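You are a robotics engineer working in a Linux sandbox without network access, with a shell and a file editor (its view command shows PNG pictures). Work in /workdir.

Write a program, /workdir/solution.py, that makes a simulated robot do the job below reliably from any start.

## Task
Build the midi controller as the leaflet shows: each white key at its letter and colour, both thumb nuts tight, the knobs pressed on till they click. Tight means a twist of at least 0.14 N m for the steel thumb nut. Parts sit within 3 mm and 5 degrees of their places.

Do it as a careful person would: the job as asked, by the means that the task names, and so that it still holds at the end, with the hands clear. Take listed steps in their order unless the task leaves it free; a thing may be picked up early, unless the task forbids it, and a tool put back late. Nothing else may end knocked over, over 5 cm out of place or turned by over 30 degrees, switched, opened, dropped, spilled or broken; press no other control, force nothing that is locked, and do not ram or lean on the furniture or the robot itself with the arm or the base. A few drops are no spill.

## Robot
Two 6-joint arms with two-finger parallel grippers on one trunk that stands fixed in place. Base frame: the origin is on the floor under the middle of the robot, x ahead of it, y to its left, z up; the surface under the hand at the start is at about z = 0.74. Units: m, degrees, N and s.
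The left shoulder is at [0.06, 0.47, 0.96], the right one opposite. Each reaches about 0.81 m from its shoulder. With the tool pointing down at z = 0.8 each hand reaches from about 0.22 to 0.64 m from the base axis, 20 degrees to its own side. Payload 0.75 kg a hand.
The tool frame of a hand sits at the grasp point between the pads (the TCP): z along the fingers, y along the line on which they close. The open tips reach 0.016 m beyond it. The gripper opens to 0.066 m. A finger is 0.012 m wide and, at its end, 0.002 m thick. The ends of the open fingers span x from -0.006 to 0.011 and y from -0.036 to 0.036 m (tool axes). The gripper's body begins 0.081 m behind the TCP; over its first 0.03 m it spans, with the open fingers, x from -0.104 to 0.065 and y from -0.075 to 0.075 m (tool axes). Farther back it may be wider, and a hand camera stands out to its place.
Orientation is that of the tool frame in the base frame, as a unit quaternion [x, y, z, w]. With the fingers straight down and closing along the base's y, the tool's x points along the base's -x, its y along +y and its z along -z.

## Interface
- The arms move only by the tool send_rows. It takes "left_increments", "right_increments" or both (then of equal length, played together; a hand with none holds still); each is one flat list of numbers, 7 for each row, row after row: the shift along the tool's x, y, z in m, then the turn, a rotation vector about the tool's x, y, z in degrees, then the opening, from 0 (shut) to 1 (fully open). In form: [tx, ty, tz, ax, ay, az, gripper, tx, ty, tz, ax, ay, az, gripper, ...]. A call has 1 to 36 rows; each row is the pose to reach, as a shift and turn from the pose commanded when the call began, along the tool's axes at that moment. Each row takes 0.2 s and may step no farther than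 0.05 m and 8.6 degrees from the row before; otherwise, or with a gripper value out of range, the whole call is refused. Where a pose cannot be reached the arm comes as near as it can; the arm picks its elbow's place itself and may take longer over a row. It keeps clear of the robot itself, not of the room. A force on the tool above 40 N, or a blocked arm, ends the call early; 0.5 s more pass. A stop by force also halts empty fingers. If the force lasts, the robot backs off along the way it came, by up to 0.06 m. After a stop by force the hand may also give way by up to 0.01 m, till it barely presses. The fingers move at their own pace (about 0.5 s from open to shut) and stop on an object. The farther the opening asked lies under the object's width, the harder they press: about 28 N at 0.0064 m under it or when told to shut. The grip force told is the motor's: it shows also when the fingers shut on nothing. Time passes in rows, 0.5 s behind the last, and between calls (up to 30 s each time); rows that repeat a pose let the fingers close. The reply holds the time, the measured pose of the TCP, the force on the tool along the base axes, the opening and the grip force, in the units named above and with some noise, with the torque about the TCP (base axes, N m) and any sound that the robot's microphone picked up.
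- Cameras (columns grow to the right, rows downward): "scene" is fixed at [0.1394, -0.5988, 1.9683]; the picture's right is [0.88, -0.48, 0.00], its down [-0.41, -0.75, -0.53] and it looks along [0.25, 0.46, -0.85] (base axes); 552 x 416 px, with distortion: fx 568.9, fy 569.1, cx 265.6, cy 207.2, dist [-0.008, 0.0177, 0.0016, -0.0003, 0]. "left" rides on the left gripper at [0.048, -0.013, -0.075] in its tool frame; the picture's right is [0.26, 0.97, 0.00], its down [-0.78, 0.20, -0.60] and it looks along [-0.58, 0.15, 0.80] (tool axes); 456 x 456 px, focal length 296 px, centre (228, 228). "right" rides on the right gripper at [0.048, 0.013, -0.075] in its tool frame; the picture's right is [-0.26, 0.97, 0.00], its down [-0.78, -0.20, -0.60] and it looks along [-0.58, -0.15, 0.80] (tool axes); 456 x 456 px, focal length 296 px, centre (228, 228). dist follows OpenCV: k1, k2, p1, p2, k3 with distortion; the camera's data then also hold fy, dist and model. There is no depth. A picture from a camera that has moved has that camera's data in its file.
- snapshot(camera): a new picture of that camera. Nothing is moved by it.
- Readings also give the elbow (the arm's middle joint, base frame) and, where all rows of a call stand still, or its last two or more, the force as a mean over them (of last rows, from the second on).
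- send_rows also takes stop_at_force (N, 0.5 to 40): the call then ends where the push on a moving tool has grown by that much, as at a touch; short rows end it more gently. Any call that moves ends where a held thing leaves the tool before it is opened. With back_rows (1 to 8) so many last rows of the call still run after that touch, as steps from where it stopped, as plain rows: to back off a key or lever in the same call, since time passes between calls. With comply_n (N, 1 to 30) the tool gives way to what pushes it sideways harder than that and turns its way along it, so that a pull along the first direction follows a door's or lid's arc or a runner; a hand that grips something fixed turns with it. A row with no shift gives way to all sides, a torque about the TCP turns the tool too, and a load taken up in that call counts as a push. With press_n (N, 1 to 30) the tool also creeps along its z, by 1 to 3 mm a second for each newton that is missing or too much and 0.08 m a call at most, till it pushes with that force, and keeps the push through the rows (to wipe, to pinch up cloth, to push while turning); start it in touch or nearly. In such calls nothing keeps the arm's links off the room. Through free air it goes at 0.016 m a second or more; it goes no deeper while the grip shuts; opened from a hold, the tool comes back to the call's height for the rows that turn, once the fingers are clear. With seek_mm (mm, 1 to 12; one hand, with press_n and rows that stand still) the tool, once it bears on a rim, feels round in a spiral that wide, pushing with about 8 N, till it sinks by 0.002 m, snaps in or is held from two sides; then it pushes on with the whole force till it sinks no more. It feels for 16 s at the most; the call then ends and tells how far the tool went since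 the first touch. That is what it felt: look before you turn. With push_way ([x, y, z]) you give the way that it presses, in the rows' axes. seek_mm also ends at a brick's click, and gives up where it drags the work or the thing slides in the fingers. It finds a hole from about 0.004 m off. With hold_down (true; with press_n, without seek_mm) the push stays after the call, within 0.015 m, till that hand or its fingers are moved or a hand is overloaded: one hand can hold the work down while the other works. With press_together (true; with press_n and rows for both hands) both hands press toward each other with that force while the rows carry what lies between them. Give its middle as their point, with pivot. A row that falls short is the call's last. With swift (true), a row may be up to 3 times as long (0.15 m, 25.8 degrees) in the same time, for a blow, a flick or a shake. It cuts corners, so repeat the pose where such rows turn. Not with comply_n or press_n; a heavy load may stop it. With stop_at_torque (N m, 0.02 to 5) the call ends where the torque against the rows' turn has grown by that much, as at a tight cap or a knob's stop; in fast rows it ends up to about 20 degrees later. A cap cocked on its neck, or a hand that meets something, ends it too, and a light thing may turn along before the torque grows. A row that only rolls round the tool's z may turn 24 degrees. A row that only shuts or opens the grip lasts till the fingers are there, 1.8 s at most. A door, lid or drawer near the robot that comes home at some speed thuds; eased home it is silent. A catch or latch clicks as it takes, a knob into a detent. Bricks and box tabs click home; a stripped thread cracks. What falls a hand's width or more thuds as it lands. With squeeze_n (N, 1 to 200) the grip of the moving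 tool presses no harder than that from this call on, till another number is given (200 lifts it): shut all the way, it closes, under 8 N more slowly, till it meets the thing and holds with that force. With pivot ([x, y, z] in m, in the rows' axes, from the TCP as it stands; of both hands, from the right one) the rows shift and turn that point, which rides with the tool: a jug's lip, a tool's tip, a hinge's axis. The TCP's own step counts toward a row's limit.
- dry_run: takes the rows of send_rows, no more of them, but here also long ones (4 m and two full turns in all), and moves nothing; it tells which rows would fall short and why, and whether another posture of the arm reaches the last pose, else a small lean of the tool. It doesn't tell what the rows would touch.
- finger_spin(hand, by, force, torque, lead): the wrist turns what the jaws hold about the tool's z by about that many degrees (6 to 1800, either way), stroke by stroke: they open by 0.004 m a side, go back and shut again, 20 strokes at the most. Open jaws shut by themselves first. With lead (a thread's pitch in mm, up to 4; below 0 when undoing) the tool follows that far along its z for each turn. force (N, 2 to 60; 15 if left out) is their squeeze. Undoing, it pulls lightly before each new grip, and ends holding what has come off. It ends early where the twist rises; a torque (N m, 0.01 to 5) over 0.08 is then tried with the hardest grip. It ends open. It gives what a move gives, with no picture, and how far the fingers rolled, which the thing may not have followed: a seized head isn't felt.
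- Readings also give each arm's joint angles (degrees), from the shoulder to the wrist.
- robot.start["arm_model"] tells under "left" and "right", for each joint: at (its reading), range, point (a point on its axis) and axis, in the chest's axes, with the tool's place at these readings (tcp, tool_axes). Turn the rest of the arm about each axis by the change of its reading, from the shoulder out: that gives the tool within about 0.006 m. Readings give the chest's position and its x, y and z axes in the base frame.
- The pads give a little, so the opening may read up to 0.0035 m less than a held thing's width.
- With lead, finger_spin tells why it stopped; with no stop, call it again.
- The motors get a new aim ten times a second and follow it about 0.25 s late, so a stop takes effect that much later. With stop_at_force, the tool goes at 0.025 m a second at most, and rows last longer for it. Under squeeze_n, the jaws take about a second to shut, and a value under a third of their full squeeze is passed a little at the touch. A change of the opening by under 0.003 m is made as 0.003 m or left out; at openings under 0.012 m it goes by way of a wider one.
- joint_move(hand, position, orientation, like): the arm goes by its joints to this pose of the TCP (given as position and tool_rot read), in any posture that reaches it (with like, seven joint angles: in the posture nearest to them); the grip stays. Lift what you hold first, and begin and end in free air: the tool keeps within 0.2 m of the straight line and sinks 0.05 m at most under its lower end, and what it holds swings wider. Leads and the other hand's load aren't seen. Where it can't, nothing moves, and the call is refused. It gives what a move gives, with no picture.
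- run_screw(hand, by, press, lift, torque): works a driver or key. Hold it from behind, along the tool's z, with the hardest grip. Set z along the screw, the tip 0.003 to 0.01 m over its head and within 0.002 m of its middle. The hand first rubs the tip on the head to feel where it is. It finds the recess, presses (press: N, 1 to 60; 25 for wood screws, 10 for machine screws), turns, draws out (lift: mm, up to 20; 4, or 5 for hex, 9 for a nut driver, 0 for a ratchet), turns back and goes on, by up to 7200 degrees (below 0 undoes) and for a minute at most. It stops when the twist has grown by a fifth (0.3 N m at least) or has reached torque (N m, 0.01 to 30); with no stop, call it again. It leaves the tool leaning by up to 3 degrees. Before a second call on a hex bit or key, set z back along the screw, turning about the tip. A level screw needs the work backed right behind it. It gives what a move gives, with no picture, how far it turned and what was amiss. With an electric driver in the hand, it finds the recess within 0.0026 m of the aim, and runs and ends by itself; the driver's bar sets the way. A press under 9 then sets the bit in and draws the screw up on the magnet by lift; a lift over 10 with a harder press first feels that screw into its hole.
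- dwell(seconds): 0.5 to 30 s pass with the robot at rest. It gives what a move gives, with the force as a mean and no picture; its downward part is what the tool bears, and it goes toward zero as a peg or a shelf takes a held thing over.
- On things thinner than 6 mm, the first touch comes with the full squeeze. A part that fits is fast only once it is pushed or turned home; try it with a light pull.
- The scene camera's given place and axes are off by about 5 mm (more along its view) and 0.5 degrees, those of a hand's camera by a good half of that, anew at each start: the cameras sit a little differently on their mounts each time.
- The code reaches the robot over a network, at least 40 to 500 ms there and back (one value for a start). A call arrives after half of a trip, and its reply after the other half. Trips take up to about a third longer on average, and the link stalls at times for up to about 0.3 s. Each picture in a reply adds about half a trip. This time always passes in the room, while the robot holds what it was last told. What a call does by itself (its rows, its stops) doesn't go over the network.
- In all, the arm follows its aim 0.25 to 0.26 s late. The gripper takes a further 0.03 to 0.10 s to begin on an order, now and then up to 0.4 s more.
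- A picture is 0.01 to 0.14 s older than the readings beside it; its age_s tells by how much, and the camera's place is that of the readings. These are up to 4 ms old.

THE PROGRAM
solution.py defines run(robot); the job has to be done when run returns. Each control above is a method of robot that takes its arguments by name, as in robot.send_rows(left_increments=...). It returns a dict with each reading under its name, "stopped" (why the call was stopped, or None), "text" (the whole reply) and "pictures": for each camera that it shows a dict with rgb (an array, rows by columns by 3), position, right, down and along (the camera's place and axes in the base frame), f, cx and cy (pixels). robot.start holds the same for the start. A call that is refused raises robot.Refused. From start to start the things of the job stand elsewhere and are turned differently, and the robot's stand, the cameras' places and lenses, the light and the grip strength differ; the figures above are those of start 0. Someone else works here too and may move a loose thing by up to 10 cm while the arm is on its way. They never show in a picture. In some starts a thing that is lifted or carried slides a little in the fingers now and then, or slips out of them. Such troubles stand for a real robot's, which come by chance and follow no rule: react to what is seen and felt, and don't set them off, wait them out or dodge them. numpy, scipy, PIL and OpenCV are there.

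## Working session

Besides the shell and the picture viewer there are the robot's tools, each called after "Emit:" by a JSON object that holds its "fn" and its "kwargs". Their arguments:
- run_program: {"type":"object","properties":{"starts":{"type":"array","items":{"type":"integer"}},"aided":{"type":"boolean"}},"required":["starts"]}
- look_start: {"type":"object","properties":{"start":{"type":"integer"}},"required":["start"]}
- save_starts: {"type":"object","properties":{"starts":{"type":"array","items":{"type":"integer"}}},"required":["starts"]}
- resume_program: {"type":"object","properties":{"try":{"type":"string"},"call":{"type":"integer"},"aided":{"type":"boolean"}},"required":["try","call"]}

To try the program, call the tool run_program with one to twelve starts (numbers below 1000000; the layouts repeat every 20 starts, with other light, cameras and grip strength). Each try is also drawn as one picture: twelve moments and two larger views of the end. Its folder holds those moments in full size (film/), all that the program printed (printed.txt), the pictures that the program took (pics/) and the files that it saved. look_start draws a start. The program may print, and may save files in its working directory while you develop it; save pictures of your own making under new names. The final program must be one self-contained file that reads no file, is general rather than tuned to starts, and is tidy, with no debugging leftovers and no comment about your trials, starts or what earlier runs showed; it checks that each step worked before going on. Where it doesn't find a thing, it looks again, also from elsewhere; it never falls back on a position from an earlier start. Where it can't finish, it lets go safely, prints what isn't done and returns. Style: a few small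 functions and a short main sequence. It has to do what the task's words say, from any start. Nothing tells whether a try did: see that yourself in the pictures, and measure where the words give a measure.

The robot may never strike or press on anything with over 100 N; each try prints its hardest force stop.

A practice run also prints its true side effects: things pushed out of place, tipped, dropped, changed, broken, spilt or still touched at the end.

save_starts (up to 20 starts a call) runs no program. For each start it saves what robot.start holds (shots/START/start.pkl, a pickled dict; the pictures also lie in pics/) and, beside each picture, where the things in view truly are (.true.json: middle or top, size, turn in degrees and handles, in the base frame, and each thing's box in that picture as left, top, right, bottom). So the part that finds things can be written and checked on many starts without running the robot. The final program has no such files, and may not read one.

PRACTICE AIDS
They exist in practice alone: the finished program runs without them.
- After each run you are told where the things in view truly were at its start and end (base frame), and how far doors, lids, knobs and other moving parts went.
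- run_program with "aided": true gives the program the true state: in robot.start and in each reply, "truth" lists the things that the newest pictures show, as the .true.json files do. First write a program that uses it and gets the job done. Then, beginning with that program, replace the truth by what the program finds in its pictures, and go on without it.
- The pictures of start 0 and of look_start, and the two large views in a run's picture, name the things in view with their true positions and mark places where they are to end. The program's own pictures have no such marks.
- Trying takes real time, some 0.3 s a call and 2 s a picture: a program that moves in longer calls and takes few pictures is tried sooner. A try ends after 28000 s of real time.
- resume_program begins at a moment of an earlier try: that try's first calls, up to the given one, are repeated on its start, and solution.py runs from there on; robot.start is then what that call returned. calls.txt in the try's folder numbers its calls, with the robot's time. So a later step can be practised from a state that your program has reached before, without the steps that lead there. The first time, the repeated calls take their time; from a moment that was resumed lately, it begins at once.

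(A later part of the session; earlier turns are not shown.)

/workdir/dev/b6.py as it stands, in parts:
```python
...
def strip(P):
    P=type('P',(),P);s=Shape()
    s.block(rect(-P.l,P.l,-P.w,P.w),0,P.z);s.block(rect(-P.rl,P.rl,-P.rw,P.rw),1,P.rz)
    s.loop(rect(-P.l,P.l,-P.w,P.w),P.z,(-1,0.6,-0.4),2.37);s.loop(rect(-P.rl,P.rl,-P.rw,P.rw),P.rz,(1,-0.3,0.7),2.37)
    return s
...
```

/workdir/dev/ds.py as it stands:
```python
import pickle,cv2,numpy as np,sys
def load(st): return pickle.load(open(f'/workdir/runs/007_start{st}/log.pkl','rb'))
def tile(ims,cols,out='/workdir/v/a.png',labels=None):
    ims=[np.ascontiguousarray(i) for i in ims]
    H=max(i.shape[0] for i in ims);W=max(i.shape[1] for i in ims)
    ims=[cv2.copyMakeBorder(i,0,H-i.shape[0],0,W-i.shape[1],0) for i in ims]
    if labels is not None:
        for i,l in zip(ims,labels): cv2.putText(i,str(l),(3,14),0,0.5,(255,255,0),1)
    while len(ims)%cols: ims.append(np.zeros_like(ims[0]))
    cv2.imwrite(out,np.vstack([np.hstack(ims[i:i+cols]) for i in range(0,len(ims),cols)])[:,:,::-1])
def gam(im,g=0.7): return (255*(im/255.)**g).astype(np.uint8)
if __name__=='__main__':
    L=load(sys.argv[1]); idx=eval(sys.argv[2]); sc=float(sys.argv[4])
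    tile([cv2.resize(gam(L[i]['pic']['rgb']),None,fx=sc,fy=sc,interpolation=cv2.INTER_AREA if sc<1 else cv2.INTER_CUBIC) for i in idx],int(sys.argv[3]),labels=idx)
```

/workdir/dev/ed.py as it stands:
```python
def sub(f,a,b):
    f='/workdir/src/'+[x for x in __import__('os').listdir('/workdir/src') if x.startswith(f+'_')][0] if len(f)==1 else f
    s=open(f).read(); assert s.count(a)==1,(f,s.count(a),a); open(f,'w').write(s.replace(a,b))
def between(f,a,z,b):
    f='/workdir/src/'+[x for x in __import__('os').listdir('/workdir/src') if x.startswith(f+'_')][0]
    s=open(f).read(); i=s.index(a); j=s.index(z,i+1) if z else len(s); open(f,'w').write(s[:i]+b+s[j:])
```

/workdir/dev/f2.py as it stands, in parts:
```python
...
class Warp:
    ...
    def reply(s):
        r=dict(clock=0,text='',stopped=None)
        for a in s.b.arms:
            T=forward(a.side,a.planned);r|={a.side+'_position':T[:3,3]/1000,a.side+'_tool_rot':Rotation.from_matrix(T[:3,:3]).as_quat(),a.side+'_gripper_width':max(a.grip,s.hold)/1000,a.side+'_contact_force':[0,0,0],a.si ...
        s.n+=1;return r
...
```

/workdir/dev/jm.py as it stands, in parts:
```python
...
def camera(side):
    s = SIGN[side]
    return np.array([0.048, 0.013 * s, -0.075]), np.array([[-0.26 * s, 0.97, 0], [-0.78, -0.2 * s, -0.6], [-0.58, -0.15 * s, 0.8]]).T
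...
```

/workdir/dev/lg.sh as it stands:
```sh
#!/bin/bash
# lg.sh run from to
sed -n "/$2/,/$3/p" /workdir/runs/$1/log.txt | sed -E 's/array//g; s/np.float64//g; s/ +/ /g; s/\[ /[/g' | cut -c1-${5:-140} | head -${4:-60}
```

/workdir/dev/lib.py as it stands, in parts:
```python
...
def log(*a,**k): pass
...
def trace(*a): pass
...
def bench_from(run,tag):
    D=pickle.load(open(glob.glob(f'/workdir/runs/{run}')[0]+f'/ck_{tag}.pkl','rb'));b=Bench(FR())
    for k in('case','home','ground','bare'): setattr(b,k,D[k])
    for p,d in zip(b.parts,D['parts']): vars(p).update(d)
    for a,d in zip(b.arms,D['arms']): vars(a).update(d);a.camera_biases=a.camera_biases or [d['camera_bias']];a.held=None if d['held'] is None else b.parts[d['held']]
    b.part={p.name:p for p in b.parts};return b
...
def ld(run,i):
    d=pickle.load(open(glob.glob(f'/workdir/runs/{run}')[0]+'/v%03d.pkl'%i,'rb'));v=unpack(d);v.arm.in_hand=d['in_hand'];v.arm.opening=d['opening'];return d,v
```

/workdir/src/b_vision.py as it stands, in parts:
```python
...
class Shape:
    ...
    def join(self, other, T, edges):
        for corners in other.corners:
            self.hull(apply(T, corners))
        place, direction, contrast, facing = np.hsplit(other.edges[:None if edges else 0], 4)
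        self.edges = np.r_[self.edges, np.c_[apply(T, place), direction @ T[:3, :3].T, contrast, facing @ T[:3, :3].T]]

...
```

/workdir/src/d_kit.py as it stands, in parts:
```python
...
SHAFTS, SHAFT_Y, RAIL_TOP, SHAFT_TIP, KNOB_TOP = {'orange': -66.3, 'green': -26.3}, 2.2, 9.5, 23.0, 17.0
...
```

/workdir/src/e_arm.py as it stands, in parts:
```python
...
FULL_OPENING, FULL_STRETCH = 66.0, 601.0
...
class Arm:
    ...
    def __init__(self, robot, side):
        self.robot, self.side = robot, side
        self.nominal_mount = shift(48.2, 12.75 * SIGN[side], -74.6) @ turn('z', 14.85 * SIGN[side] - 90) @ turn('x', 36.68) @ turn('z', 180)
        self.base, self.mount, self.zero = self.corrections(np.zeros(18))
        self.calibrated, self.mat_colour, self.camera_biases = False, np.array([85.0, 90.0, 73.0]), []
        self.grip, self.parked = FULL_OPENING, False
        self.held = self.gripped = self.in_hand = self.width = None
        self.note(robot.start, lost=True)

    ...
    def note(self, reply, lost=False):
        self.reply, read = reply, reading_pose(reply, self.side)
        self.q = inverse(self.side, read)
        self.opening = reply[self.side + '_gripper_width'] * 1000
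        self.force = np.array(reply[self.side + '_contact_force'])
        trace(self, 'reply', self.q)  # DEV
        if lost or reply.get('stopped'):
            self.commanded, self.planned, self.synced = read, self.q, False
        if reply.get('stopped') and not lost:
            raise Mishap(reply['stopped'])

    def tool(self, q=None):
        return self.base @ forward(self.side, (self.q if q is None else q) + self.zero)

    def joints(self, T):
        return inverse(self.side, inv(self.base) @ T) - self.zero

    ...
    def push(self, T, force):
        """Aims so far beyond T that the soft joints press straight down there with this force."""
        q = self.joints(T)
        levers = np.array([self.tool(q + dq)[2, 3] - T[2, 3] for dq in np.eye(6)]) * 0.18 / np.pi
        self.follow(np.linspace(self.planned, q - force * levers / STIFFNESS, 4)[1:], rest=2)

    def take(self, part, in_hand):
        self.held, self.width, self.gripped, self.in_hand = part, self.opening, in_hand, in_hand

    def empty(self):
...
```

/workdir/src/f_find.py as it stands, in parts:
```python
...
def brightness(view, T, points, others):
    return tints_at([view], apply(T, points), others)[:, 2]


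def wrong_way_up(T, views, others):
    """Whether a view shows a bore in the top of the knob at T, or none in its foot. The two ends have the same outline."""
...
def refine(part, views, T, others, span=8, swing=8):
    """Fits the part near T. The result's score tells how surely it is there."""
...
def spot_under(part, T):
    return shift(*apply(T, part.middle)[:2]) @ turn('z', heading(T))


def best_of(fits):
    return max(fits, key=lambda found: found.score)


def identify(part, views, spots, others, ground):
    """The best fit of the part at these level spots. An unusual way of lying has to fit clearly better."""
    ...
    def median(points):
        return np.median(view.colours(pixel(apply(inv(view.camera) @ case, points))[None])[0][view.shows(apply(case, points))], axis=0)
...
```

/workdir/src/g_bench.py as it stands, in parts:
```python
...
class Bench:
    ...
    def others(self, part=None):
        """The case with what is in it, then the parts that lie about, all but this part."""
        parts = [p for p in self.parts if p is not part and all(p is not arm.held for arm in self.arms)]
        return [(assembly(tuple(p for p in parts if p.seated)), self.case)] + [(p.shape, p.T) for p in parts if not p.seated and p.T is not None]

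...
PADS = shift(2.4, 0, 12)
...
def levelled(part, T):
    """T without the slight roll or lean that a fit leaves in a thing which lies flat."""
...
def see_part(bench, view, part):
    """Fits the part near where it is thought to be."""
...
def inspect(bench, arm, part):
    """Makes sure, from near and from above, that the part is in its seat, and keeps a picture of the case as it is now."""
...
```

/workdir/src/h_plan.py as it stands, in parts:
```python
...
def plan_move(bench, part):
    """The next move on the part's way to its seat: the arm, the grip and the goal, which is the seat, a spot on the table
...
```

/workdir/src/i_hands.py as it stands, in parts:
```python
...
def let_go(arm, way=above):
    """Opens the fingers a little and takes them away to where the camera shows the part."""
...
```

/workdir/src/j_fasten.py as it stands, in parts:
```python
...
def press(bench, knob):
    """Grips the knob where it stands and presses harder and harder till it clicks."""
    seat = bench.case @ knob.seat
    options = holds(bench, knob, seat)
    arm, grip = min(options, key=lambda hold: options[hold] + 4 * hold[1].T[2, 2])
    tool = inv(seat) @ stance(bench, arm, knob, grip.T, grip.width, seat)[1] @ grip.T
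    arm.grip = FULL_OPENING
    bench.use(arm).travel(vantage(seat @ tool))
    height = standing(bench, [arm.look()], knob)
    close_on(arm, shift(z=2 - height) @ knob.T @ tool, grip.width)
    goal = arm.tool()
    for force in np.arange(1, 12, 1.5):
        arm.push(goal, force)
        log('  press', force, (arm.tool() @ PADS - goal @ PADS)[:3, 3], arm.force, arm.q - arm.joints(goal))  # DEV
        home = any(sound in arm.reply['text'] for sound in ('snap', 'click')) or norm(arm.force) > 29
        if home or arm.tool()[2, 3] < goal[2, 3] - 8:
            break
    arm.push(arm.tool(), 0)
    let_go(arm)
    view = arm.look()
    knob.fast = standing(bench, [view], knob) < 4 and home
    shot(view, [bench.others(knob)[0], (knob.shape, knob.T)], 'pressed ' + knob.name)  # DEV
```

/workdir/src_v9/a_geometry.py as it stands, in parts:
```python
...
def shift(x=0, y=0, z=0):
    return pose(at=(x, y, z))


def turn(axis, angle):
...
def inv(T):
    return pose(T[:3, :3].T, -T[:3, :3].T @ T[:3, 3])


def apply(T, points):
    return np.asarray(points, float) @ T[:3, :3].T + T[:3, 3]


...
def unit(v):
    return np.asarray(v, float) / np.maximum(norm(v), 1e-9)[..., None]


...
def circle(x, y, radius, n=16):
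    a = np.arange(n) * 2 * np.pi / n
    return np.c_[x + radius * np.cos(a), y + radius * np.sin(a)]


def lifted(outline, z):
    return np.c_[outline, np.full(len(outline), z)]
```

```bash
cd /workdir; cat dev/devtools.py; cat dev/f1.py; cat dev/sh2.py; grep -n "closer\|spot green\|green knob" runs/029_start34/log.txt | head -40
```

```text
import pickle,time,base64,zlib
np.set_printoptions(suppress=True,precision=2,linewidth=170)
def pack(v): return dict(rgb=v.rgb.astype(np.uint8),camera=v.camera,covered=np.packbits(v.covered),q=v.q,tool=v.tool,side=v.arm.side,mat=v.arm.mat_colour,mount=v.arm.mount)
def save(name,x): pickle.dump(x,open(name+'.pkl','wb'))
SHOTS=[]
def shot(view,items,tag=''):
    im=cv2.resize((255*(view.rgb/255)**0.7).astype(np.uint8),None,fx=1.5,fy=1.5,interpolation=cv2.INTER_CUBIC)
    for k,(shape,T) in enumerate(items):
        rows=view.edges(shape,T,[o for o in items if o[0] is not shape])
        if len(rows):
            for p in (view.project(rows,T)[0]+0.5)*1.5-0.5: cv2.circle(im,tuple((p*16).round().astype(int)),10,[(0,255,255),(255,255,0),(255,0,255),(0,255,0)][k%4],-1,cv2.LINE_AA,4)
    cv2.putText(im,tag,(5,20),0,0.6,(255,255,0),2);SHOTS.append(tag);save('v%03d'%len(SHOTS),pack(view)|dict(rgb=cv2.imencode('.png',view.rgb.astype(np.uint8))[1],items=[T for _,T in items],tag=tag,opening=view.arm.opening,in_hand=view.arm.in_hand,truth=view.arm.robot.truth));log('  shot',len(SHOTS),tag);cv2.imwrite('s%03d.jpg'%len(SHOTS),im[...,::-1],[1,88])
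LOGF=open('log.txt','w') if __name__!='__main__' else None
def log(*a,**k): print(*a,file=LOGF,flush=True,**k)

class Counted:
    """Counts calls; keeps truth."""
    def __init__(s,robot,n=0,start=None): s.robot,s.n,s.start,s.Refused,s.truth,s.last,s.clock=robot,n,start or robot.start,robot.Refused,None,None,0
    def __getattr__(s,name):
        def f(**k):
            s.n+=1;r=getattr(s.robot,name)(**k);s.last=name;s.clock=r.get('clock')
            extra=[l for l in r['text'].split('\n') if not l.startswith(('left_','right_','clock','chest')) and name!='snapshot' and 'joints allow' not in l and 'stops so far' not in l]
            if extra: log('  SAID',s.n,extra)
            if name=='snapshot': s.truth=r.get('truth')
            return r
        return f
ARMKEYS='camera_biases base mount zero calibrated mat_colour grip gripped in_hand width parked commanded planned synced q opening force'.split()
def state_of(b):
    return dict(n=b.robot.n,before=b.before and (pack(b.before[0])|dict(rgb=cv2.imencode('.png',b.before[0].rgb.astype(np.uint8))[1]),b.before[1]),case=b.case,home=b.home,ground=b.ground,bare=b.bare,parts=[{k:v for k,v in vars(p).items() if k in('T','seated','fast')} for p in b.parts],
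           arms=[{k:getattr(a,k) for k in ARMKEYS}|dict(held=a.held and b.parts.index(a.held),reply={k:v for k,v in a.reply.items() if k not in('pictures','truth','arm_model')}) for a in b.arms])
def checkpoint(b,tag):
    save('ck_'+tag.replace(' ','_').replace('#','s'),state_of(b));save('trace',TRACE);log('CHECKPOINT',tag,b.robot.n,'cpu',round(time.process_time()))
def dev_bench(robot):
    if 'STATES' not in globals() or robot.start['clock']<1: return Bench(Counted(robot))
    STATE=min(STATES,key=lambda S:abs(max(a['reply']['clock'] for a in S['arms'])-robot.start['clock'])+sum(norm(np.array(max((a['reply'] for a in S['arms']),key=lambda r:r['clock'])[s+'_joint angles'])-robot.start[s+'_joint angles']) for s in SIGN))
    st=dict(robot.start);st['pictures']={s:dict(right=[1,0,0],down=[0,1,0],along=[0,0,1],position=[0,0,0]) for s in SIGN};st['stopped']=None
    b=Bench(Counted(robot,STATE['n'],st))
    for k in('case','home','ground','bare'): setattr(b,k,STATE[k])
    if STATE.get('before'):
        d,c=STATE['before'];v=View(cv2.imdecode(d['rgb'],1),d['camera'],np.unpackbits(d['covered'])[:456*456].reshape(456,456)>0);v.tool=d['tool'];v.arm=b.arms[d['side']=='right'];b.before=v,c
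    for p,d in zip(b.parts,STATE['parts']): vars(p).update(d)
    for a,d in zip(b.arms,STATE['arms']): vars(a).update(d);a.camera_biases=a.camera_biases or [d['camera_bias']];a.held=None if d['held'] is None else b.parts[d['held']]
    return b
TRACE=[]
def trace(a,kind,q):
    r=a.reply;s=a.side
    TRACE.append(dict(kind=kind,side=s,n=getattr(a.robot,'n',0),call=getattr(a.robot,'last',None),t=getattr(a.robot,'clock',0),q=q,aim=inverse(s,a.commanded) if hasattr(a,'commanded') else q,planned=getattr(a,'planned',q),F=a.force,M=r[s+'_moment'],w=a.opening,g=r[s+'_gripper_force']))
def said(a): return [l for l in a.reply['text'].split('\n') if not l.startswith(('left_','right_','clock','chest'))]
SIG={(0.3344, 0.1139, 0.9953): 0, (0.3335, 0.1171, 1.0508): 1, (0.2883, 0.015, 1.0469): 2, (0.2776, 0.0818, 1.0841): 3, (0.342, 0.0878, 1.0338): 4, (0.3756, 0.1818, 1.0033): 5, (0.3418, 0.0884, 1.0255): 6, (0.35, 0.0401, 0.9662): 7, (0.3459, 0.0703, 1.0095): 8, (0.3408, 0.0925, 1.0078): 9, (0.3715, 0.1916, 1.0103): 10, (0.3274, 0.1335, 1.0185): 11, (0.3791, 0.1758, 0.9992): 12, (0.2857, 0.042, 1.0352): 13, (0.3362, 0.1101, 1.0368): 14, (0.3455, 0.0722, 1.023): 15, (0.28, 0.0715, 1.0535): 16, (0.3472, 0.0633, 0.9918): 17, (0.3449, 0.0767, 1.0289): 18, (0.3511, 0.0257, 0.9658): 19}
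def which(robot): return SIG[min(SIG,key=lambda s:norm(np.array(s)-robot.start["left_position"]))]
exec(open('/workdir/dev/lib.py').read())
exec(open('/workdir/dev/devtools.py').read().replace("LOGF=open('log.txt','w') if __name__!='__main__' else None","LOGF=None").replace("def save(name,x): pickle.dump(x,open(name+'.pkl','wb'))","def save(*a): pass"))
def shot(*a): pass
def trace(*a): pass
class Warp:
    """kinematic robot whose pictures are warped survey pictures"""
    class Refused(Exception): pass
    def __init__(s,V): s.V=V;s.start=FR().start;s.n=0;s.truth=None;s.w=dict(left=.066,right=.066)
    def reply(s):
        r=dict(clock=0,text='',stopped=None)
        for a in s.b.arms:
            T=forward(a.side,a.planned);r|={a.side+'_position':T[:3,3]/1000,a.side+'_tool_rot':Rotation.from_matrix(T[:3,:3]).as_quat(),a.side+'_gripper_width':max(a.grip,s.hold)/1000,a.side+'_contact_force':[0,0,0],a.side+'_moment':[0,0,0],a.side+'_joint angles':[0]*7}
        s.n+=1;return r
    hold=0
    def send_rows(s,**k): return s.reply()
    def joint_move(s,**k): return s.reply()
    def snapshot(s,camera):
        a=s.b.arms[camera=='right'];C=a.tool()@a.mount;u=np.dstack([*np.meshgrid(np.arange(456.),np.arange(456.)),np.zeros((456,456))]);u=(u-(228,228,0))/FOCAL+(0,0,1);d=u@C[:3,:3].T
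        P=C[:3,3]+d*((MAT_Z+17-C[2,3])/np.minimum(d[...,2:],-.05));im=np.zeros((456,456,3),np.float32);aim=P[140,228]
        for v in sorted(s.V,key=lambda v:-norm(v.camera[:2,3]-aim[:2])):
            ok=v.shows(P.reshape(-1,3)).reshape(456,456);im[ok]=(v.colours(pixel(apply(inv(v.camera),P)),v.rgb)*a.mat_colour/v.arm.mat_colour)[ok]
        N=pose(at=a.camera_bias)@forward(a.side,a.q)@a.nominal_mount
        return dict(pictures={camera:dict(rgb=im,right=N[:3,0],down=N[:3,1],along=N[:3,2],position=N[:3,3]/1000)})
if __name__=='__main__':
    run='027_start38';V=[unpack(v) for v in pickle.load(open(f'/workdir/runs/{run}/survey0.pkl','rb'))['views']]
    b=bench_from(run,'survey');r=Warp(V);r.b=b;b.robot=r
    for a in b.arms: a.robot=r;a.calibrated=True
    print([p.T[:3,3] for p in b.parts[9:14]]);b.case,b.ground,b.bare,Ts=pickle.load(open('/tmp/sv38.pkl','rb'))
    for p,T in zip(b.parts,Ts): p.T=T
    print([p.T[:3,3] for p in b.parts[9:14]]);remember(b,b.arms[1]);print([p.name for p in b.parts if precarious(b,p)])
    for p in (b.part['A# key'],b.part['right thumb nut'],b.part['D key']):
        t=time.time();recover(b,p);print(time.time()-t)
    p=b.part['A# key'];m=next_move(b,p);print(m[0].side,m[1].tips,m[2]);r.hold=m[1].width
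    try: carry(b,p,m)
    except Mishap as e: print(e)
    try: recover(b,p);put_away(b,next(a for a in b.arms if a.held))
    except (Mishap,StopIteration) as e: print(repr(e))
    for a in b.arms: a.held=None
    p=b.part['contact strip'];m=next_move(b,p);r.hold=m[1].width
    try: carry(b,p,m)
    except Mishap as e: print(e)
import sys,cv2,numpy as np,glob
# sh2.py run:i,j run:k ...
fs=[]
for a in sys.argv[1:]:
    r,l=a.split(':');fs+=[f'/workdir/runs/{r}/'+('s%03d.jpg'%int(i) if i.isdigit() else i) for i in l.split(',')]
n=len(fs);c=1 if n==1 else 2 if n<=4 else 3 if n<=9 else 4;sz=min(684,1500//c)
ims=[cv2.resize(cv2.imread(f),(sz,sz),interpolation=cv2.INTER_AREA) for f in fs]
while len(ims)%c: ims.append(np.zeros_like(ims[0]))
cv2.imwrite('/workdir/v/a.png',np.vstack([np.hstack(ims[i:i+c]) for i in range(0,len(ims),c)]))
46:spot green knob 1.02 (array([ 433.32, -366.5 ,  749.14]), array([-0.02,  1.  , -0.04]))
47:closer green knob False 0.92 [ 434.31 -366.    749.94] [-0.12  0.99 -0.  ]
48:  shot 1 closer green knob
49:  shot 2 closer green knob
1083:closer orange knob False 1.17 [387.82  27.47 749.33] [-0. -0.  1.]
1084:  shot 194 closer orange knob
1085:  shot 195 closer orange knob
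1095:closer orange knob False 1.17 [388.08  27.33 749.28] [-0.01  0.01  1.  ]
1096:  shot 197 closer orange knob
1097:  shot 198 closer orange knob
1130:MOVE green knob right [2.86 0.   5.  ] 40 1 (array([388.,  28., 749.]), 0) t 2673.8
1131:  part green knob 0.97 0.97 51 [ 0.27  0.05 -0.32  1.24  0.02 -0.  ]
1132:  shot 205 fetch green knob
1137:  part green knob 0.96 0.96 22 [ 0.89 -0.54  0.1   0.06 -0.02  0.  ]
1138:  shot 206 down green knob
1139:MOVE green knob left [1.43 0.   5.  ] 20 1 seat t 2667.7
1140:  part green knob 0.2 0.98 23 [-0.81 -1.04  0.04  0.1  -0.03 -0.  ]
1141:  shot 207 fetch green knob
1142:MISHAP the green knob is not where it was
1144:  seat green knob 0.0 0.17 8 [0.12 0.18 6.39]
1145:find green knob [(np.float64(1.11), array([388.,  28., 748.])), (np.float64(1.11), array([388.,  28., 748.])), (np.float64(0.0), array([550.,  59., 807.]))] 1
1147:  seat green knob 0.0 0.1 10 [0.01 0.04 1.76]
1148:closer green knob False 1.11 [387.9   28.13 749.  ] [0.   0.01 1.  ]
1149:  shot 208 closer green knob
1150:  shot 209 closer green knob
1151:MOVE green knob left [1.43 0.   5.  ] 20 1 seat t 2746.3
1152:  part green knob 0.2 0.98 23 [ 0.17 -0.04  0.03 -0.01  0.01  0.  ]
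1153:  shot 210 fetch green knob
1154:MISHAP the green knob is not where it was
1156:  seat green knob 0.0 0.14 8 [0.02 0.03 1.16]
1157:find green knob [(np.float64(1.12), array([388.,  28., 748.])), (np.float64(1.12), array([388.,  28., 749.])), (np.float64(0.0), array([550.,  59., 802.]))] 1
1159:  seat green knob 0.0 0.14 15 [-0.02  0.03  1.63]
1160:closer green knob False 1.11 [387.45  28.33 748.33] [0.01 0.   1.  ]
1161:  shot 211 closer green knob
1162:  shot 212 closer green knob
1163:MOVE green knob left [1.43 0.   5.  ] 20 1 seat t 2772.6
1164:  part green knob 0.24 0.97 23 [ 0.31 -0.4   0.25 -0.03  0.01 -0.  ]
1165:  shot 213 fetch green knob
1166:MISHAP the green knob is not where it was
1168:  seat green knob 0.0 0.17 7 [0.14 0.17 6.2 ]
```

```bash
cd /workdir; cat > /tmp/a.py <<'E'
from lib import *
import re
# bore test over all knob shots of run 029
for run in sorted(os.listdir('/workdir/runs')):
    if not run.startswith('029'): continue
    L=open(f'/workdir/runs/{run}/log.txt').read()
    out=[]
    for m in re.finditer(r'shot (\d+) (fetch|closer|down|pressed) (\w+) knob',L):
        i=int(m[1]);d,v=ld(run,i);T=d['items'][-1]
        flip=T@shift(z=8.5)@turn('x',180)@shift(z=-8.5)
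        def vals(T):
            r=[]
            for z in (0,KNOB_TOP):
                c=unit(apply(inv(T), v.camera[:3, 3]) - (0, 0, z))[2] * (1 if z else -1)
                if c>0.4:
                    mi,ri=(brightness(v, T, lifted(circle(0, 0, radius), z), ()) for radius in (1.8, 5.5))
                    if min(len(mi),len(ri))>8: r.append((int(z),round(float(np.median(ri)-np.percentile(mi,15)),2)))
            return r
        out.append(f'{i}{m[2][0]}{m[3][0]} z{T[2,2]:.1f} {vals(T)} {int(wrong_way_up(T,[v],()))}{int(wrong_way_up(flip,[v],()))}')
    print(run,' | '.join(out[:22]))
E
dev/py /tmp/a.py
```

```text
029_start29 135fo z1.0 [(17, 0.02)] 01 | 140po z1.0 [(17, -0.04)] 01 | 141fg z1.0 [(17, 0.03)] 01 | 146pg z1.0 [(17, -0.02)] 01
029_start30 166fo z1.0 [(17, -0.04)] 01 | 167do z1.0 [(17, 0.02)] 01 | 168co z1.0 [(17, 0.03)] 01 | 169co z1.0 [(17, -0.02)] 01 | 170fo z1.0 [(17, -0.01)] 01 | 171co z1.0 [(17, 0.06)] 01 | 172co z1.0 [(17, -0.03)] 01 | 173fo z1.0 [(17, -0.0)] 01 | 174co z1.0 [(17, 0.05)] 01 | 175co z1.0 [(17, -0.02)] 01 | 176fo z1.0 [(17, -0.01)] 01 | 177co z1.0 [(17, 0.06)] 01 | 178co z1.0 [(17, -0.03)] 01 | 179fo z1.0 [(17, -0.01)] 01 | 180co z1.0 [(17, 0.03)] 01 | 181co z1.0 [(17, -0.02)] 01 | 182fo z1.0 [(17, 0.01)] 01 | 183co z1.0 [(17, 0.05)] 01 | 184co z1.0 [(17, -0.02)] 01 | 185fo z1.0 [(17, -0.01)] 01 | 186co z1.0 [(17, 0.03)] 01 | 187co z1.0 [(17, -0.03)] 01
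029_start31 142fo z1.0 [(17, -0.01)] 01 | 143do z1.0 [(17, 0.03)] 01 | 144co z1.0 [(17, 0.01)] 01 | 145co z1.0 [(17, 0.0)] 01 | 146fo z1.0 [(17, -0.0)] 01 | 147co z1.0 [(17, 0.02)] 01 | 148co z1.0 [(17, 0.0)] 01 | 149fo z1.0 [(17, -0.02)] 01 | 150co z1.0 [(17, 0.05)] 01 | 151co z1.0 [(17, 0.0)] 01 | 152fo z1.0 [(17, 0.03)] 01 | 157po z1.0 [(17, -0.01)] 01 | 158fg z1.0 [(17, 0.04)] 01 | 159dg z1.0 [(17, 0.02)] 01 | 160fg z1.0 [(17, -0.0)] 01 | 165pg z1.0 [(17, -0.03)] 01
029_start32 3co z0.1 [] 00 | 4co z0.1 [] 00 | 9fo z0.0 [(17, -0.01)] 01 | 10do z1.0 [(17, -0.0)] 01 | 191fo z1.0 [(17, 0.02)] 01 | 196po z1.0 [(17, -0.03)] 01 | 197fg z1.0 [(17, -0.0)] 01 | 198dg z1.0 [(17, -0.0)] 01 | 199fg z1.0 [(17, -0.05)] 01 | 206pg z1.0 [(17, -0.03)] 01
029_start34 1cg z-0.0 [] 00 | 2cg z-0.0 [] 00 | 192fo z1.0 [(17, -0.02)] 01 | 193do z1.0 [(17, 0.03)] 01 | 194co z1.0 [(17, 0.02)] 01 | 195co z1.0 [(17, -0.02)] 01 | 196fo z1.0 [(17, -0.02)] 01 | 197co z1.0 [(17, 0.04)] 01 | 198co z1.0 [(17, 0.01)] 01 | 199fo z1.0 [(17, 0.07)] 01 | 204po z1.0 [(17, 0.02)] 01 | 205fg z-0.0 [(17, 1.41)] 10 | 206dg z1.0 [(17, 1.68)] 10 | 207fg z1.0 [(17, 0.49)] 10 | 208cg z1.0 [(17, 1.29)] 10 | 209cg z1.0 [(17, 1.83)] 10 | 210fg z1.0 [(17, 0.45)] 10 | 211cg z1.0 [(17, 1.23)] 10 | 212cg z1.0 [(17, 1.84)] 10 | 213fg z1.0 [(17, 0.48)] 10 | 214cg z1.0 [(17, 1.19)] 10 | 215cg z1.0 [(17, 1.88)] 10
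029_start36 113fo z1.0 [(17, -0.01)] 01 | 114do z1.0 [(17, -0.04)] 01 | 115co z1.0 [(17, 0.02)] 01 | 116co z1.0 [(17, 0.02)] 01 | 117fo z1.0 [(17, 0.01)] 01 | 122po z1.0 [(17, -0.05)] 01 | 123fg z1.0 [(17, -0.0)] 01 | 128pg z1.0 [(17, -0.02)] 01
029_start37 134fo z1.0 [(17, 0.02)] 01 | 139po z1.0 [(17, -0.04)] 01 | 140fg z1.0 [(17, -0.04)] 01 | 145pg z1.0 [(17, -0.02)] 01
029_start39 120fo z1.0 [(17, 0.02)] 01 | 122do z1.0 [(17, -0.01)] 01 | 123co z1.0 [(17, 0.03)] 01 | 124co z1.0 [(17, 0.01)] 01 | 125fo z1.0 [(17, -0.05)] 01 | 126co z1.0 [(17, 0.02)] 01 | 127co z1.0 [(17, 0.01)] 01 | 128fo z1.0 [(17, -0.06)] 01 | 129co z1.0 [(17, 0.02)] 01 | 130co z1.0 [(17, 0.02)] 01 | 131fo z1.0 [(17, -0.06)] 01 | 132co z1.0 [(17, 0.02)] 01 | 133co z1.0 [(17, -0.01)] 01 | 134fo z1.0 [(17, -0.06)] 01 | 135co z1.0 [(17, 0.02)] 01 | 136co z1.0 [(17, 0.01)] 01 | 137fo z1.0 [(17, -0.03)] 01 | 138co z1.0 [(17, 0.01)] 01 | 139co z1.0 [(17, 0.0)] 01 | 140fo z1.0 [(17, -0.04)] 01 | 141co z1.0 [(17, 0.02)] 01 | 142co z1.0 [(17, 0.01)] 01
029_start42 134fo z1.0 [(17, -0.02)] 01 | 139po z1.0 [(17, -0.04)] 01 | 140po z1.0 [(17, -0.03)] 01 | 141fg z1.0 [(17, -0.01)] 01 | 146pg z1.0 [(17, 0.03)] 01 | 147pg z1.0 [(17, 0.01)] 01 | 148pg z1.0 [(17, -0.0)] 01 | 149pg z1.0 [(17, 0.02)] 01 | 150pg z1.0 [(17, 0.02)] 01 | 151pg z1.0 [(17, 0.02)] 01
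029_start46 
029_start48 3cg z0.1 [] 00 | 4cg z0.1 [] 00 | 135fo z1.0 [(17, 0.05)] 01 | 140po z1.0 [(17, -0.03)] 01 | 141fg z0.0 [(17, 0.03)] 01 | 146pg z1.0 [(17, -0.03)] 01
029_start58 149fo z1.0 [(17, 0.02)] 01 | 154po z1.0 [(17, -0.0)] 01 | 155fg z1.0 [(17, 0.02)] 01 | 160pg z1.0 [(17, -0.04)] 01
```

```bash
cd /workdir; cat > /tmp/a.py <<'E'
from lib import *
import re
for run in sorted(os.listdir('/workdir/runs')):
    if not run.startswith('029'): continue
    L=open(f'/workdir/runs/{run}/log.txt').read()
    out=[]
    try: b=bench_from(run,'right_thumb_nut')
    except Exception as e: continue
    for m in list(re.finditer(r'shot (\d+) (fetch|down) (\w+) knob',L))[:8]:
        i=int(m[1]);d,v=ld(run,i);T=d['items'][-1];p=b.part[m[3]+' knob'];p.T=T
        if i<20: continue
        f=see_part(b,v,p)
        out.append(f'{i}{m[2][0]}{m[3][0]} {f.score:.2f}')
    print(run,' | '.join(out[:22]))
run='029_start34';b=bench_from(run,'orange_knob');p=b.part['green knob']
for ids in ((208,209),(214,215),(205,)):
    V=[ld(run,i)[1] for i in ids];T=ld(run,ids[0])[0]['items'][-1];p.T=T
    f=best_of([refine(p,V,T,b.others(p)),identify(p,V,[spot_under(p,T)],b.others(p),b.ground)])
    print(ids,f.score,f.T[:3,3],f.T[:3,2],T[:3,2])
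    p.T=levelled(p,f.T);t=time.time();m=plan_move(b,p);print(time.time()-t,m and (m[0].side,m[1].tips,m[1].pitch,m[2] if isinstance(m[2],str) else (m[2][:3,3],m[2][:3,2])))
E
dev/py /tmp/a.py; dev/lg.sh 029_start42 "fetch green knob" "CHECKPOINT end" 70 170
```

```text
029_start29 135fo 0.97 | 141fg 0.91
029_start30 166fo 0.98 | 167do 0.98 | 170fo 0.98 | 173fo 0.98 | 176fo 0.98 | 179fo 0.98 | 182fo 0.98 | 185fo 0.98
029_start31 142fo 0.97 | 143do 0.98 | 146fo 0.98 | 149fo 0.98 | 152fo 0.98 | 158fg 0.91 | 159dg 0.81 | 160fg 0.88
029_start32 191fo 0.94 | 197fg 0.94 | 198dg 0.96 | 199fg 0.95
029_start34 192fo 0.97 | 193do 0.98 | 196fo 0.98 | 199fo 0.97 | 205fg 0.19 | 206dg 0.00 | 207fg 0.00 | 210fg 0.00
029_start36 113fo 0.98 | 114do 0.99 | 117fo 0.98 | 123fg 0.94
029_start37 134fo 0.96 | 140fg 0.89
029_start39 120fo 0.97 | 122do 0.98 | 125fo 0.98 | 128fo 0.98 | 131fo 0.98 | 134fo 0.98 | 137fo 0.98 | 140fo 0.98
029_start42 134fo 0.97 | 141fg 0.93
029_start48 135fo 0.90 | 141fg 0.62
029_start58 149fo 0.95 | 155fg 0.89
(208, 209) 0.991306791488778 [387.9   28.31 766.14] [-0.01 -0.   -1.  ] [0.   0.01 1.  ]
1.0262086391448975 ('right', (np.float64(9.350000000000001), np.float64(0.0), np.float64(-5.0)), 40, (array([372. , -20.5, 758. ]), array([0., 1., 0.])))
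(214, 215) 0.9923836159002083 [387.72  28.28 766.11] [-0.01 -0.   -1.  ] [0.   0.01 1.  ]
1.0013415813446045 ('right', (np.float64(9.350000000000001), np.float64(0.0), np.float64(-5.0)), 40, (array([372. , -20.5, 758. ]), array([0., 1., 0.])))
(205,) 1.0536451082719742 [ 432.71 -349.35  749.7 ] [ 0.09 -1.   -0.  ] [-0.1  1.  -0. ]
0.40042543411254883 ('right', array([2.5, 0. , 5. ]), 35, (array([388.,  28., 749.]), array([0., 0., 1.])))
 shot 141 fetch green knob
settle 0 [0.69 0.53 -0.43 0.64 0.51 -0.46]
 grip 17.4 [-0.89 -0.21 0.3 0.24 -0.14 0.04]
 held 0.7 6 [0.09 0.02 -0.13 0. -0.07 0. ] w 17.4
 case 0.73 488 (([0.59, -0.1 , 0.19, 0.19, 0.25, 0.3 ]), (0.1))
 pin 0.96 15 [1.23 0.22]
 miss [-13.42 -0.75 32.84]
 shot 142 hover green knob
settle 2 [-0. 0.58 0.2 ]
 sink [0.19 0.78 -0.52] [1.1 1.2 2.5]
 sink [0.08 0.5 0.58] [0.4 0.6 4.2]
 held 0.84 11 [-0.45 -0.06 -0.06 -0.02 0.24 -0.01] w 17.8
 end [-0.35 0.56 0.33] drop 0.14977224808831124
 shot 143 end green knob
 SAID 1575 ['heard: snap']
 case 0.7 1129 (([-0.31, 1.42, -0.31, -0.08, -0.08, -0.04]), (-0.2))
 case 0.74 1499 (([0.25, -0.58, 0.29, -0.28, -0.7 , -0.11]), (0.1))
 seat green knob 0.89 0.89 67 [0.93 0.34 1.78]
 shot 144 in green knob
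 shot 145 in green knob
 case 0.72 1277 (([-0.51, 0.53, -0.34, 0.24, 0.61, -0.03]), (-0.2))
 stands 0.93 [0.8 0.29 -1.23]
settle 0 [-0.3 -0.17 -0.53 -0.29 -0.17 -0.52]
 grip 17.8 [-0.14 0.26 1.22 -0.03 -0.03 -0.14]
 press 1.0 [0. 0. 0.] [-2.1 -1.6 8. ] [0. 0. -0. 0. 0. 0.]
 press 2.5 [0.13 -0.02 0.01] [-2. -0.8 12.1] [0.05 0. 0.01 -0.2 -0.03 0.14]
 press 4.0 [0.23 0.01 -0.09] [-0.5 -1.2 16.9] [0.01 -0.03 0.11 -0.1 -0.17 0.06]
 press 5.5 [-0.57 -0.22 -4.89] [0.8 2.2 19. ] [0.11 0.28 0.46 -0.37 -0.7 0.12]
 press 7.0 [-0.8 -0.21 -7.9 ] [5.1 4.4 20.9] [0.09 0.56 0.51 -0.29 -0.94 -0.01]
 press 8.5 [-0.79 -0.31 -7.9 ] [1.7 1.8 25. ] [0.09 0.55 0.54 -0.29 -0.95 -0.01]
 press 10.0 [-0.79 -0.32 -8. ] [-3.1 -1.7 28.5] [0.09 0.57 0.51 -0.3 -0.93 0.12]
 case 0.73 1262 (([0.1 , -0.19, 0.11, -0.09, -0.05, -0.01]), (-0.1))
 stands 0.93 [0.88 0.21 -1.53]
 shot 146 pressed green knob
 case 0.73 1295 (([-0.04, -0.08, -0.04, -0.17, -0.07, 0. ]), (-0.2))
 stands 0.91 [1.24 0.33 0.46]
settle 0 [-0.77 -0.53 -1.3 -0.73 -0.46 -1.32]
 grip 18.1 [-1.39 0.15 -0.25 -0.03 -0.11 -0.09]
 press 1.0 [0.22 0.02 -0.19] [-2.4 -0.6 9.7] [-0.01 -0.03 0.11 -0. -0.2 -0.02]
 press 2.5 [0.22 0.02 -0.19] [-0.3 -0.6 13.1] [-0.01 -0.03 0.11 -0. -0.2 -0.02]
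 press 4.0 [0.22 -0.03 -0.48] [1.4 0.6 16.3] [-0.08 -0.11 0.37 0.27 -0.5 -0.09]
 press 5.5 [0.26 -0.02 -2.37] [4.1 3.1 19.3] [-0.07 -0.05 0.65 0.24 -0.97 0.16]
 press 7.0 [-0.81 -1.09 -8.92] [2.2 2.6 20. ] [-0.08 0.58 0.65 0.21 -1.02 0.13]
 case 0.73 1264 (([0.01, 0.23, -0.11, 0. , -0.03, 0.03]), (-0.3))
 stands 0.87 [1.21 0.25 0.06]
 shot 147 pressed green knob
 case 0.73 1271 (([-0.12, -0.22, 0.09, 0. , 0.01, -0.01]), (-0.2))
 stands 0.91 [1.22 0.27 0.3 ]
settle 0 [-0.48 -0.74 -0.96 -0.45 -0.68 -1.03]
 grip 18.1 [-0.75 0.24 0.52 0.2 -0.12 0.13]
 press 1.0 [0.02 0.01 -0.09] [2.4 2.6 9. ] [0.01 -0.07 0.18 -0. -0.22 -0.01]
 press 2.5 [0.12 -0.08 -0.09] [2.7 0.7 13.5] [-0.01 -0.07 0.17 -0. -0.21 -0.03]
 press 4.0 [0.32 -0.16 -0.29] [1.6 0.8 17. ] [-0.07 -0.04 0.18 0.14 -0.26 -0.05]
 press 5.5 [0.12 -0.16 -2.79] [-1.5 -0.3 19. ] [-0.05 0.12 0.36 0.14 -0.61 0.09]
 press 7.0 [-0.41 -1.28 -8.22] [5.9 4.1 20.6] [-0.13 0.57 0.53 0.24 -0.88 -0.08]
 case 0.74 1277 (([0.03, -0.02, -0.03, -0.02, 0. , 0.02]), (-0.2))
 stands 0.91 [1.3 0.19 0.02]
 shot 148 pressed green knob
 case 0.74 1276 (([0.04, 0.01, 0.19, -0.02, -0. , -0.02]), (-0.0))
 stands 0.91 [1.3 0.24 0.34]
settle 1 [0.59 0.58 -0.02 0.55 0.51 -0.04]
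 grip 17.8 [-0.49 -0.01 0.95 0.05 -0.3 0.37]
 press 1.0 [0.22 0.02 -0.19] [3.6 1.6 10.5] [-0.01 -0.03 0.11 -0. -0.2 -0.02]
 press 2.5 [0.21 0.04 -0.29] [0. -0.1 14.4] [-0.04 -0.04 0.16 0.13 -0.25 -0.02]
 press 4.0 [0.23 -0.03 -0.38] [0.1 -0.7 15.6] [-0.08 -0.13 0.39 0.25 -0.51 0.03]
 press 5.5 [0.32 -0.23 -3.49] [-0.6 0. 19.1] [-0.1 0.19 0.38 0.27 -0.7 0.13]
 press 7.0 [-0.42 -0.97 -7.81] [-2.2 -1.4 18.8] [-0.13 0.57 0.47 0.35 -0.83 0.03]
 press 8.5 [-0.3 -0.99 -8.02] [2.4 2.3 25.6] [-0.1 0.6 0.43 0.19 -0.83 0.24]
 case 0.74 1273 (([0.14, 0.14, 0.13, -0.03, -0.02, 0.02]), (0.1))
 stands 0.91 [1.38 0.15 -0.08]
```

```bash
cd /workdir; for r in runs/02[5-9]_start*; do python3 - $r <<'E'
import sys,re
r=sys.argv[1];L=open(r+'/log.txt').read().split('\n');out=[];cur=''
for i,l in enumerate(L):
    if 'heard' in l and ('snap' in l or 'click' in l):
        nxt=L[i+1].strip();prv=L[i-1].strip()
        out.append(re.sub(r'\s+',' ',nxt[:60]) if nxt.startswith('press') else 'OTHER after '+prv[:30])
n=sum('pressed' in l for l in L)
if n or out: print(r[5:],n,' | '.join(out))
E
done
```

```text
025_start3 0 press 4 [-0.26 -0.27 -0.73] [ 0.9 1.1 16.7] [ 0.02 -0.09 0
027_start27 2 press 1.0 [-0.27 0.51 -1.06] [ 2. -1.6 7.7] [-0.04 -0.19  | press 2.5 [ 0.23 -0.18 -1.36] [-0.4 0.6 10.5] [-0.06 0.01 
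029_start29 2 press 2.5 [ 0.42 -0.24 -1.77] [ 3.3 -2.6 11.8] [ 0.03 0.11  | press 2.5 [-0.04 0.15 -1.59] [ 0.2 -1.3 14.1] [-0. 0.03 
029_start31 2 press 2.5 [ 0.25 -0.21 -1.18] [-0.3 0.8 10.2] [ 0. -0.01  | press 1.0 [-0.33 0.55 -1.09] [ 3.1 -0.6 11.1] [ 0.01 -0.14 
029_start32 2 press 2.5 [ 0.14 -0.46 -1.19] [ 4. -2.8 12.7] [ 0.02 -0.02  | press 2.5 [ 0.44 0.11 -1.67] [ 4.8 -4.1 10.5] [ 0.04 0.1 
029_start34 1 press 2.5 [ 0.61 -0.56 -1.53] [ 4.7 -4.5 10.9] [ 0.03 0.13 
029_start36 2 press 2.5 [ 0.21 -0.19 -0.9 ] [-4. 3.2 10.5] [ 0. 0.14  | OTHER after shot 125 end green knob
029_start37 2 press 2.5 [-0.29 -0.17 -1.4 ] [-5.1 -4.7 9.8] [ 0.03 -0.06  | press 2.5 [-0.22 -0.29 -1.2 ] [-1.5 0. 12.2] [-0.01 0.02 
029_start42 8 OTHER after shot 136 end orange knob | OTHER after shot 143 end green knob
029_start48 2 press 2.5 [ 0.2 -0.51 -1.27] [ 0. -0.7 11.7] [ 0. 0.  | press 2.5 [ 0.13 0.31 -1.24] [-3.1 -2.6 11.1] [ 0.03 -0.01 
029_start58 2 press 2.5 [ 0.56 -0.17 -1.35] [-2.7 -2.4 11.3] [-0.09 0.12  | press 2.5 [-0.33 -0.11 -0.95] [-7.1 -5.3 12.8] [ 0.08 0.1 
```

```bash
cd /workdir; cat > /tmp/e.py <<'E'
from ed import *
sub('e',"""        self.grip, self.parked = FULL_OPENING, False
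""","""        self.grip, self.parked, self.clicked = FULL_OPENING, False, False
""")
sub('e',"""        trace(self, 'reply', self.q)  # DEV
""","""        self.clicked |= any(sound in reply['text'] for sound in ('snap', 'click'))
        trace(self, 'reply', self.q)  # DEV
""")
sub('e',"""        self.held, self.width, self.gripped, self.in_hand = part, self.opening, in_hand, in_hand
""","""        self.held, self.width, self.gripped, self.in_hand, self.clicked = part, self.opening, in_hand, in_hand, False
""")
sub('i',"""    let_go(arm)
    inspect(bench, arm, part)
""","""    let_go(arm)
    inspect(bench, arm, part)
    part.fast |= part.kind == 'knob' and arm.clicked
""")
between('j',"    goal = arm.tool()\n","    arm.push(arm.tool(), 0)","""    goal, arm.clicked = arm.tool(), False
    for force in np.arange(1, 12, 1.5):
        arm.push(goal, force)
        log('  press', force, (arm.tool() @ PADS - goal @ PADS)[:3, 3], arm.force, arm.q - arm.joints(goal))  # DEV
        if arm.clicked or arm.tool()[2, 3] < goal[2, 3] - 4:
            break
    home = arm.clicked or arm.force[2] > 17  # the pads slide down a knob that is home already
""")
E
cat dev/ed.py; dev/py /tmp/e.py; tail -24 src/j_fasten.py; python3 - <<'E'
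import pickle
d=pickle.load(open('/workdir/shots/0/start.pkl','rb'));print(d.keys());print(d.get('text','')[:600])
E
```

```text
def sub(f,a,b):
    f='/workdir/src/'+[x for x in __import__('os').listdir('/workdir/src') if x.startswith(f+'_')][0] if len(f)==1 else f
    s=open(f).read(); assert s.count(a)==1,(f,s.count(a),a); open(f,'w').write(s.replace(a,b))
def between(f,a,z,b):
    f='/workdir/src/'+[x for x in __import__('os').listdir('/workdir/src') if x.startswith(f+'_')][0]
    s=open(f).read(); i=s.index(a); j=s.index(z,i+1) if z else len(s); open(f,'w').write(s[:i]+b+s[j:])


def press(bench, knob):
    """Grips the knob where it stands and presses harder and harder till it clicks."""
    seat = bench.case @ knob.seat
    options = holds(bench, knob, seat)
    arm, grip = min(options, key=lambda hold: options[hold] + 4 * hold[1].T[2, 2])
    tool = inv(seat) @ stance(bench, arm, knob, grip.T, grip.width, seat)[1] @ grip.T
    arm.grip = FULL_OPENING
    bench.use(arm).travel(vantage(seat @ tool))
    height = standing(bench, [arm.look()], knob)
    close_on(arm, shift(z=2 - height) @ knob.T @ tool, grip.width)
    goal, arm.clicked = arm.tool(), False
    for force in np.arange(1, 12, 1.5):
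        arm.push(goal, force)
        log('  press', force, (arm.tool() @ PADS - goal @ PADS)[:3, 3], arm.force, arm.q - arm.joints(goal))  # DEV
        if arm.clicked or arm.tool()[2, 3] < goal[2, 3] - 4:
            break
    home = arm.clicked or arm.force[2] > 17  # the pads slide down a knob that is home already
    arm.push(arm.tool(), 0)
    let_go(arm)
    view = arm.look()
    knob.fast = standing(bench, [view], knob) < 4 and home
    shot(view, [bench.others(knob)[0], (knob.shape, knob.T)], 'pressed ' + knob.name)  # DEV
dict_keys(['stopped', 'text', 'clock', 'left_position', 'left_tool_rot', 'left_contact_force', 'left_moment', 'left_gripper_width', 'left_gripper_force', 'left_joint angles', 'left_elbow', 'right_position', 'right_tool_rot', 'right_contact_force', 'right_moment', 'right_gripper_width', 'right_gripper_force', 'right_joint angles', 'right_elbow', 'chest position', 'chest axes', 'pictures', 'arm_model'])
clock: 0.0
left_position: [0.3344, 0.1139, 0.9953]
left_tool_rot: [0.002, 1.0, 0.007, -0.007]
left_contact_force: [0.6, -0.3, 0.1]
left_moment: [0.04, 0.01, 0.04]
left_gripper_width: 0.0659
left_gripper_force: 0.1
left_joint angles: [52.3, 19.2, 0.0, 76.2, 0.1, 85.7, 52.0]
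left_elbow: [0.155, 0.3468, 1.2239]
right_position: [0.3956, -0.129, 0.967]
right_tool_rot: [-0.003, 1.0, -0.008, -0.008]
right_contact_force: [0.1, 0.1, 0.3]
right_moment: [-0.03, 0.04, 0.04]
right_gripper_width: 0.0659
right_gripper_force: 0.0
right_joint angles: [45.4, 26.1, 0.0, 70.9, 0.0, 84.3, 45.1]
right_elbow: [0.19,
```

```bash
cd /workdir; (dev/py k6.py "['029_start34','029_start30','029_start39','029_start46','029_start32','029_start48']" > /tmp/o1.txt 2>&1 &) ; dev/py k6.py "['029_start29','029_start31','029_start36','029_start37','029_start42','029_start58']"; sleep 20; cat /tmp/o1.txt
```

```text
29 45s  st73 C 98 D 97 E 90 F 97/t5 G 93 A 95 B 98 hi93/t4 C#86 D#82 F#79 G#76 A#73 co75 le99<285,-256,756> ri88 or94<352,-287,757> gr89<288,-321,756>
31 57s  st68 C 92 D 97 E 88 F 90/t6 G 92 A 96 B 94 hi89/t4 C#84 D#71 F#66 G#66 A#60 co72 le94<375,-177,756> ri82 or95<374,-230,756> gr92<443,-363,747>
36 47s  st76 C 97 D 98 E 89 F 96 G 97 A 97 B 96 hi94/t6 C#89 D#87 F#79 G#81 A#75 co79 le93<363,-240,758> ri86 or97<441,-278,758> gr95<422,-410,749>
37 52s  st63 C 97 D 98 E 92 F 97 G 97 A 97 B 97 hi93 C#84 D#77 F#74 G#70 A#69 co76 le99 ri82<325,-223,756> or96<325,-330,758> gr89<276,-354,758>
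42 61s  st72 C 97 D 98 E 89 F 94/t6 G 97 A 97 B 96 hi95/t4 C#81 D#81/t8 F#78 G#76 A#73 co78 le99<286,-309,757> ri76/t90 or96<282,-349,756> gr90<332,-456,756>
58 77s  st62 C 92 D 97 E 87 F 97 G 91 A 95 B 87 hi89 C#67 D#63 F#64 G#60 A#78/t97!(3,90,black key) co73 le85 ri53/t90<292,-266,749> or88<402,-315,757> gr80<413,-406,757>
34 47s  st72 C 96 D 93 E 89 F 96 G 93 A 97 B 98 hi86 C#82 D#75!(5,0,black key) F#67 G#69 A#68 co77 le99<317,-189,756> ri95 or95<328,-234,757> gr84/t90<396,-335,750>
30 46s  st75 C 94 D 97 E 86 F 94/t4 G 94 A 95 B 95 hi89 C#82 D#78 F#76 G#72 A#71 co75 le94<373,-158,756> ri91 or97<390,-217,757> gr93<491,-398,748>
39 50s  st70 C 98 D 98 E 93 F 95/t10 G 96 A 97 B 99 hi94/t10 C#83 D#75 F#73 G#67 A#65 co80 le98 ri80<434,-288,757> or94<322,-312,757> gr90<267,-354,757>
46 50s  st80 C 87 D 96 E 77 F 95/t5 G 97 A 94 B 87 hi79!(5,0,high c key) C#89 D#79 F#79 G#75 A#78 co78/t15 le85 ri87/t90<350,-239,749> or92<439,-294,756> gr96<369,-345,758>
32 51s  st77 C 94 D 97 E 85 F 93 G 96 A 94 B 89 hi88/t4 C#89 D#84 F#76 G#74 A#74 co75 le97 ri73/t90<344,-202,749> or87/t90<343,-245,749> gr89<379,-304,757>
48 83s  st61 C 96 D 97 E 90 F 94 G 88 A 96 B 91 hi91 C#88/t178!(9,0,black key) D#64 F#66 G#64 A#57 co78/t21 le81<376,-278,756> ri71/t90!(6,90,steel thumb nut) or84<306,-317,747> gr84/t90<406,-429,748>
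```

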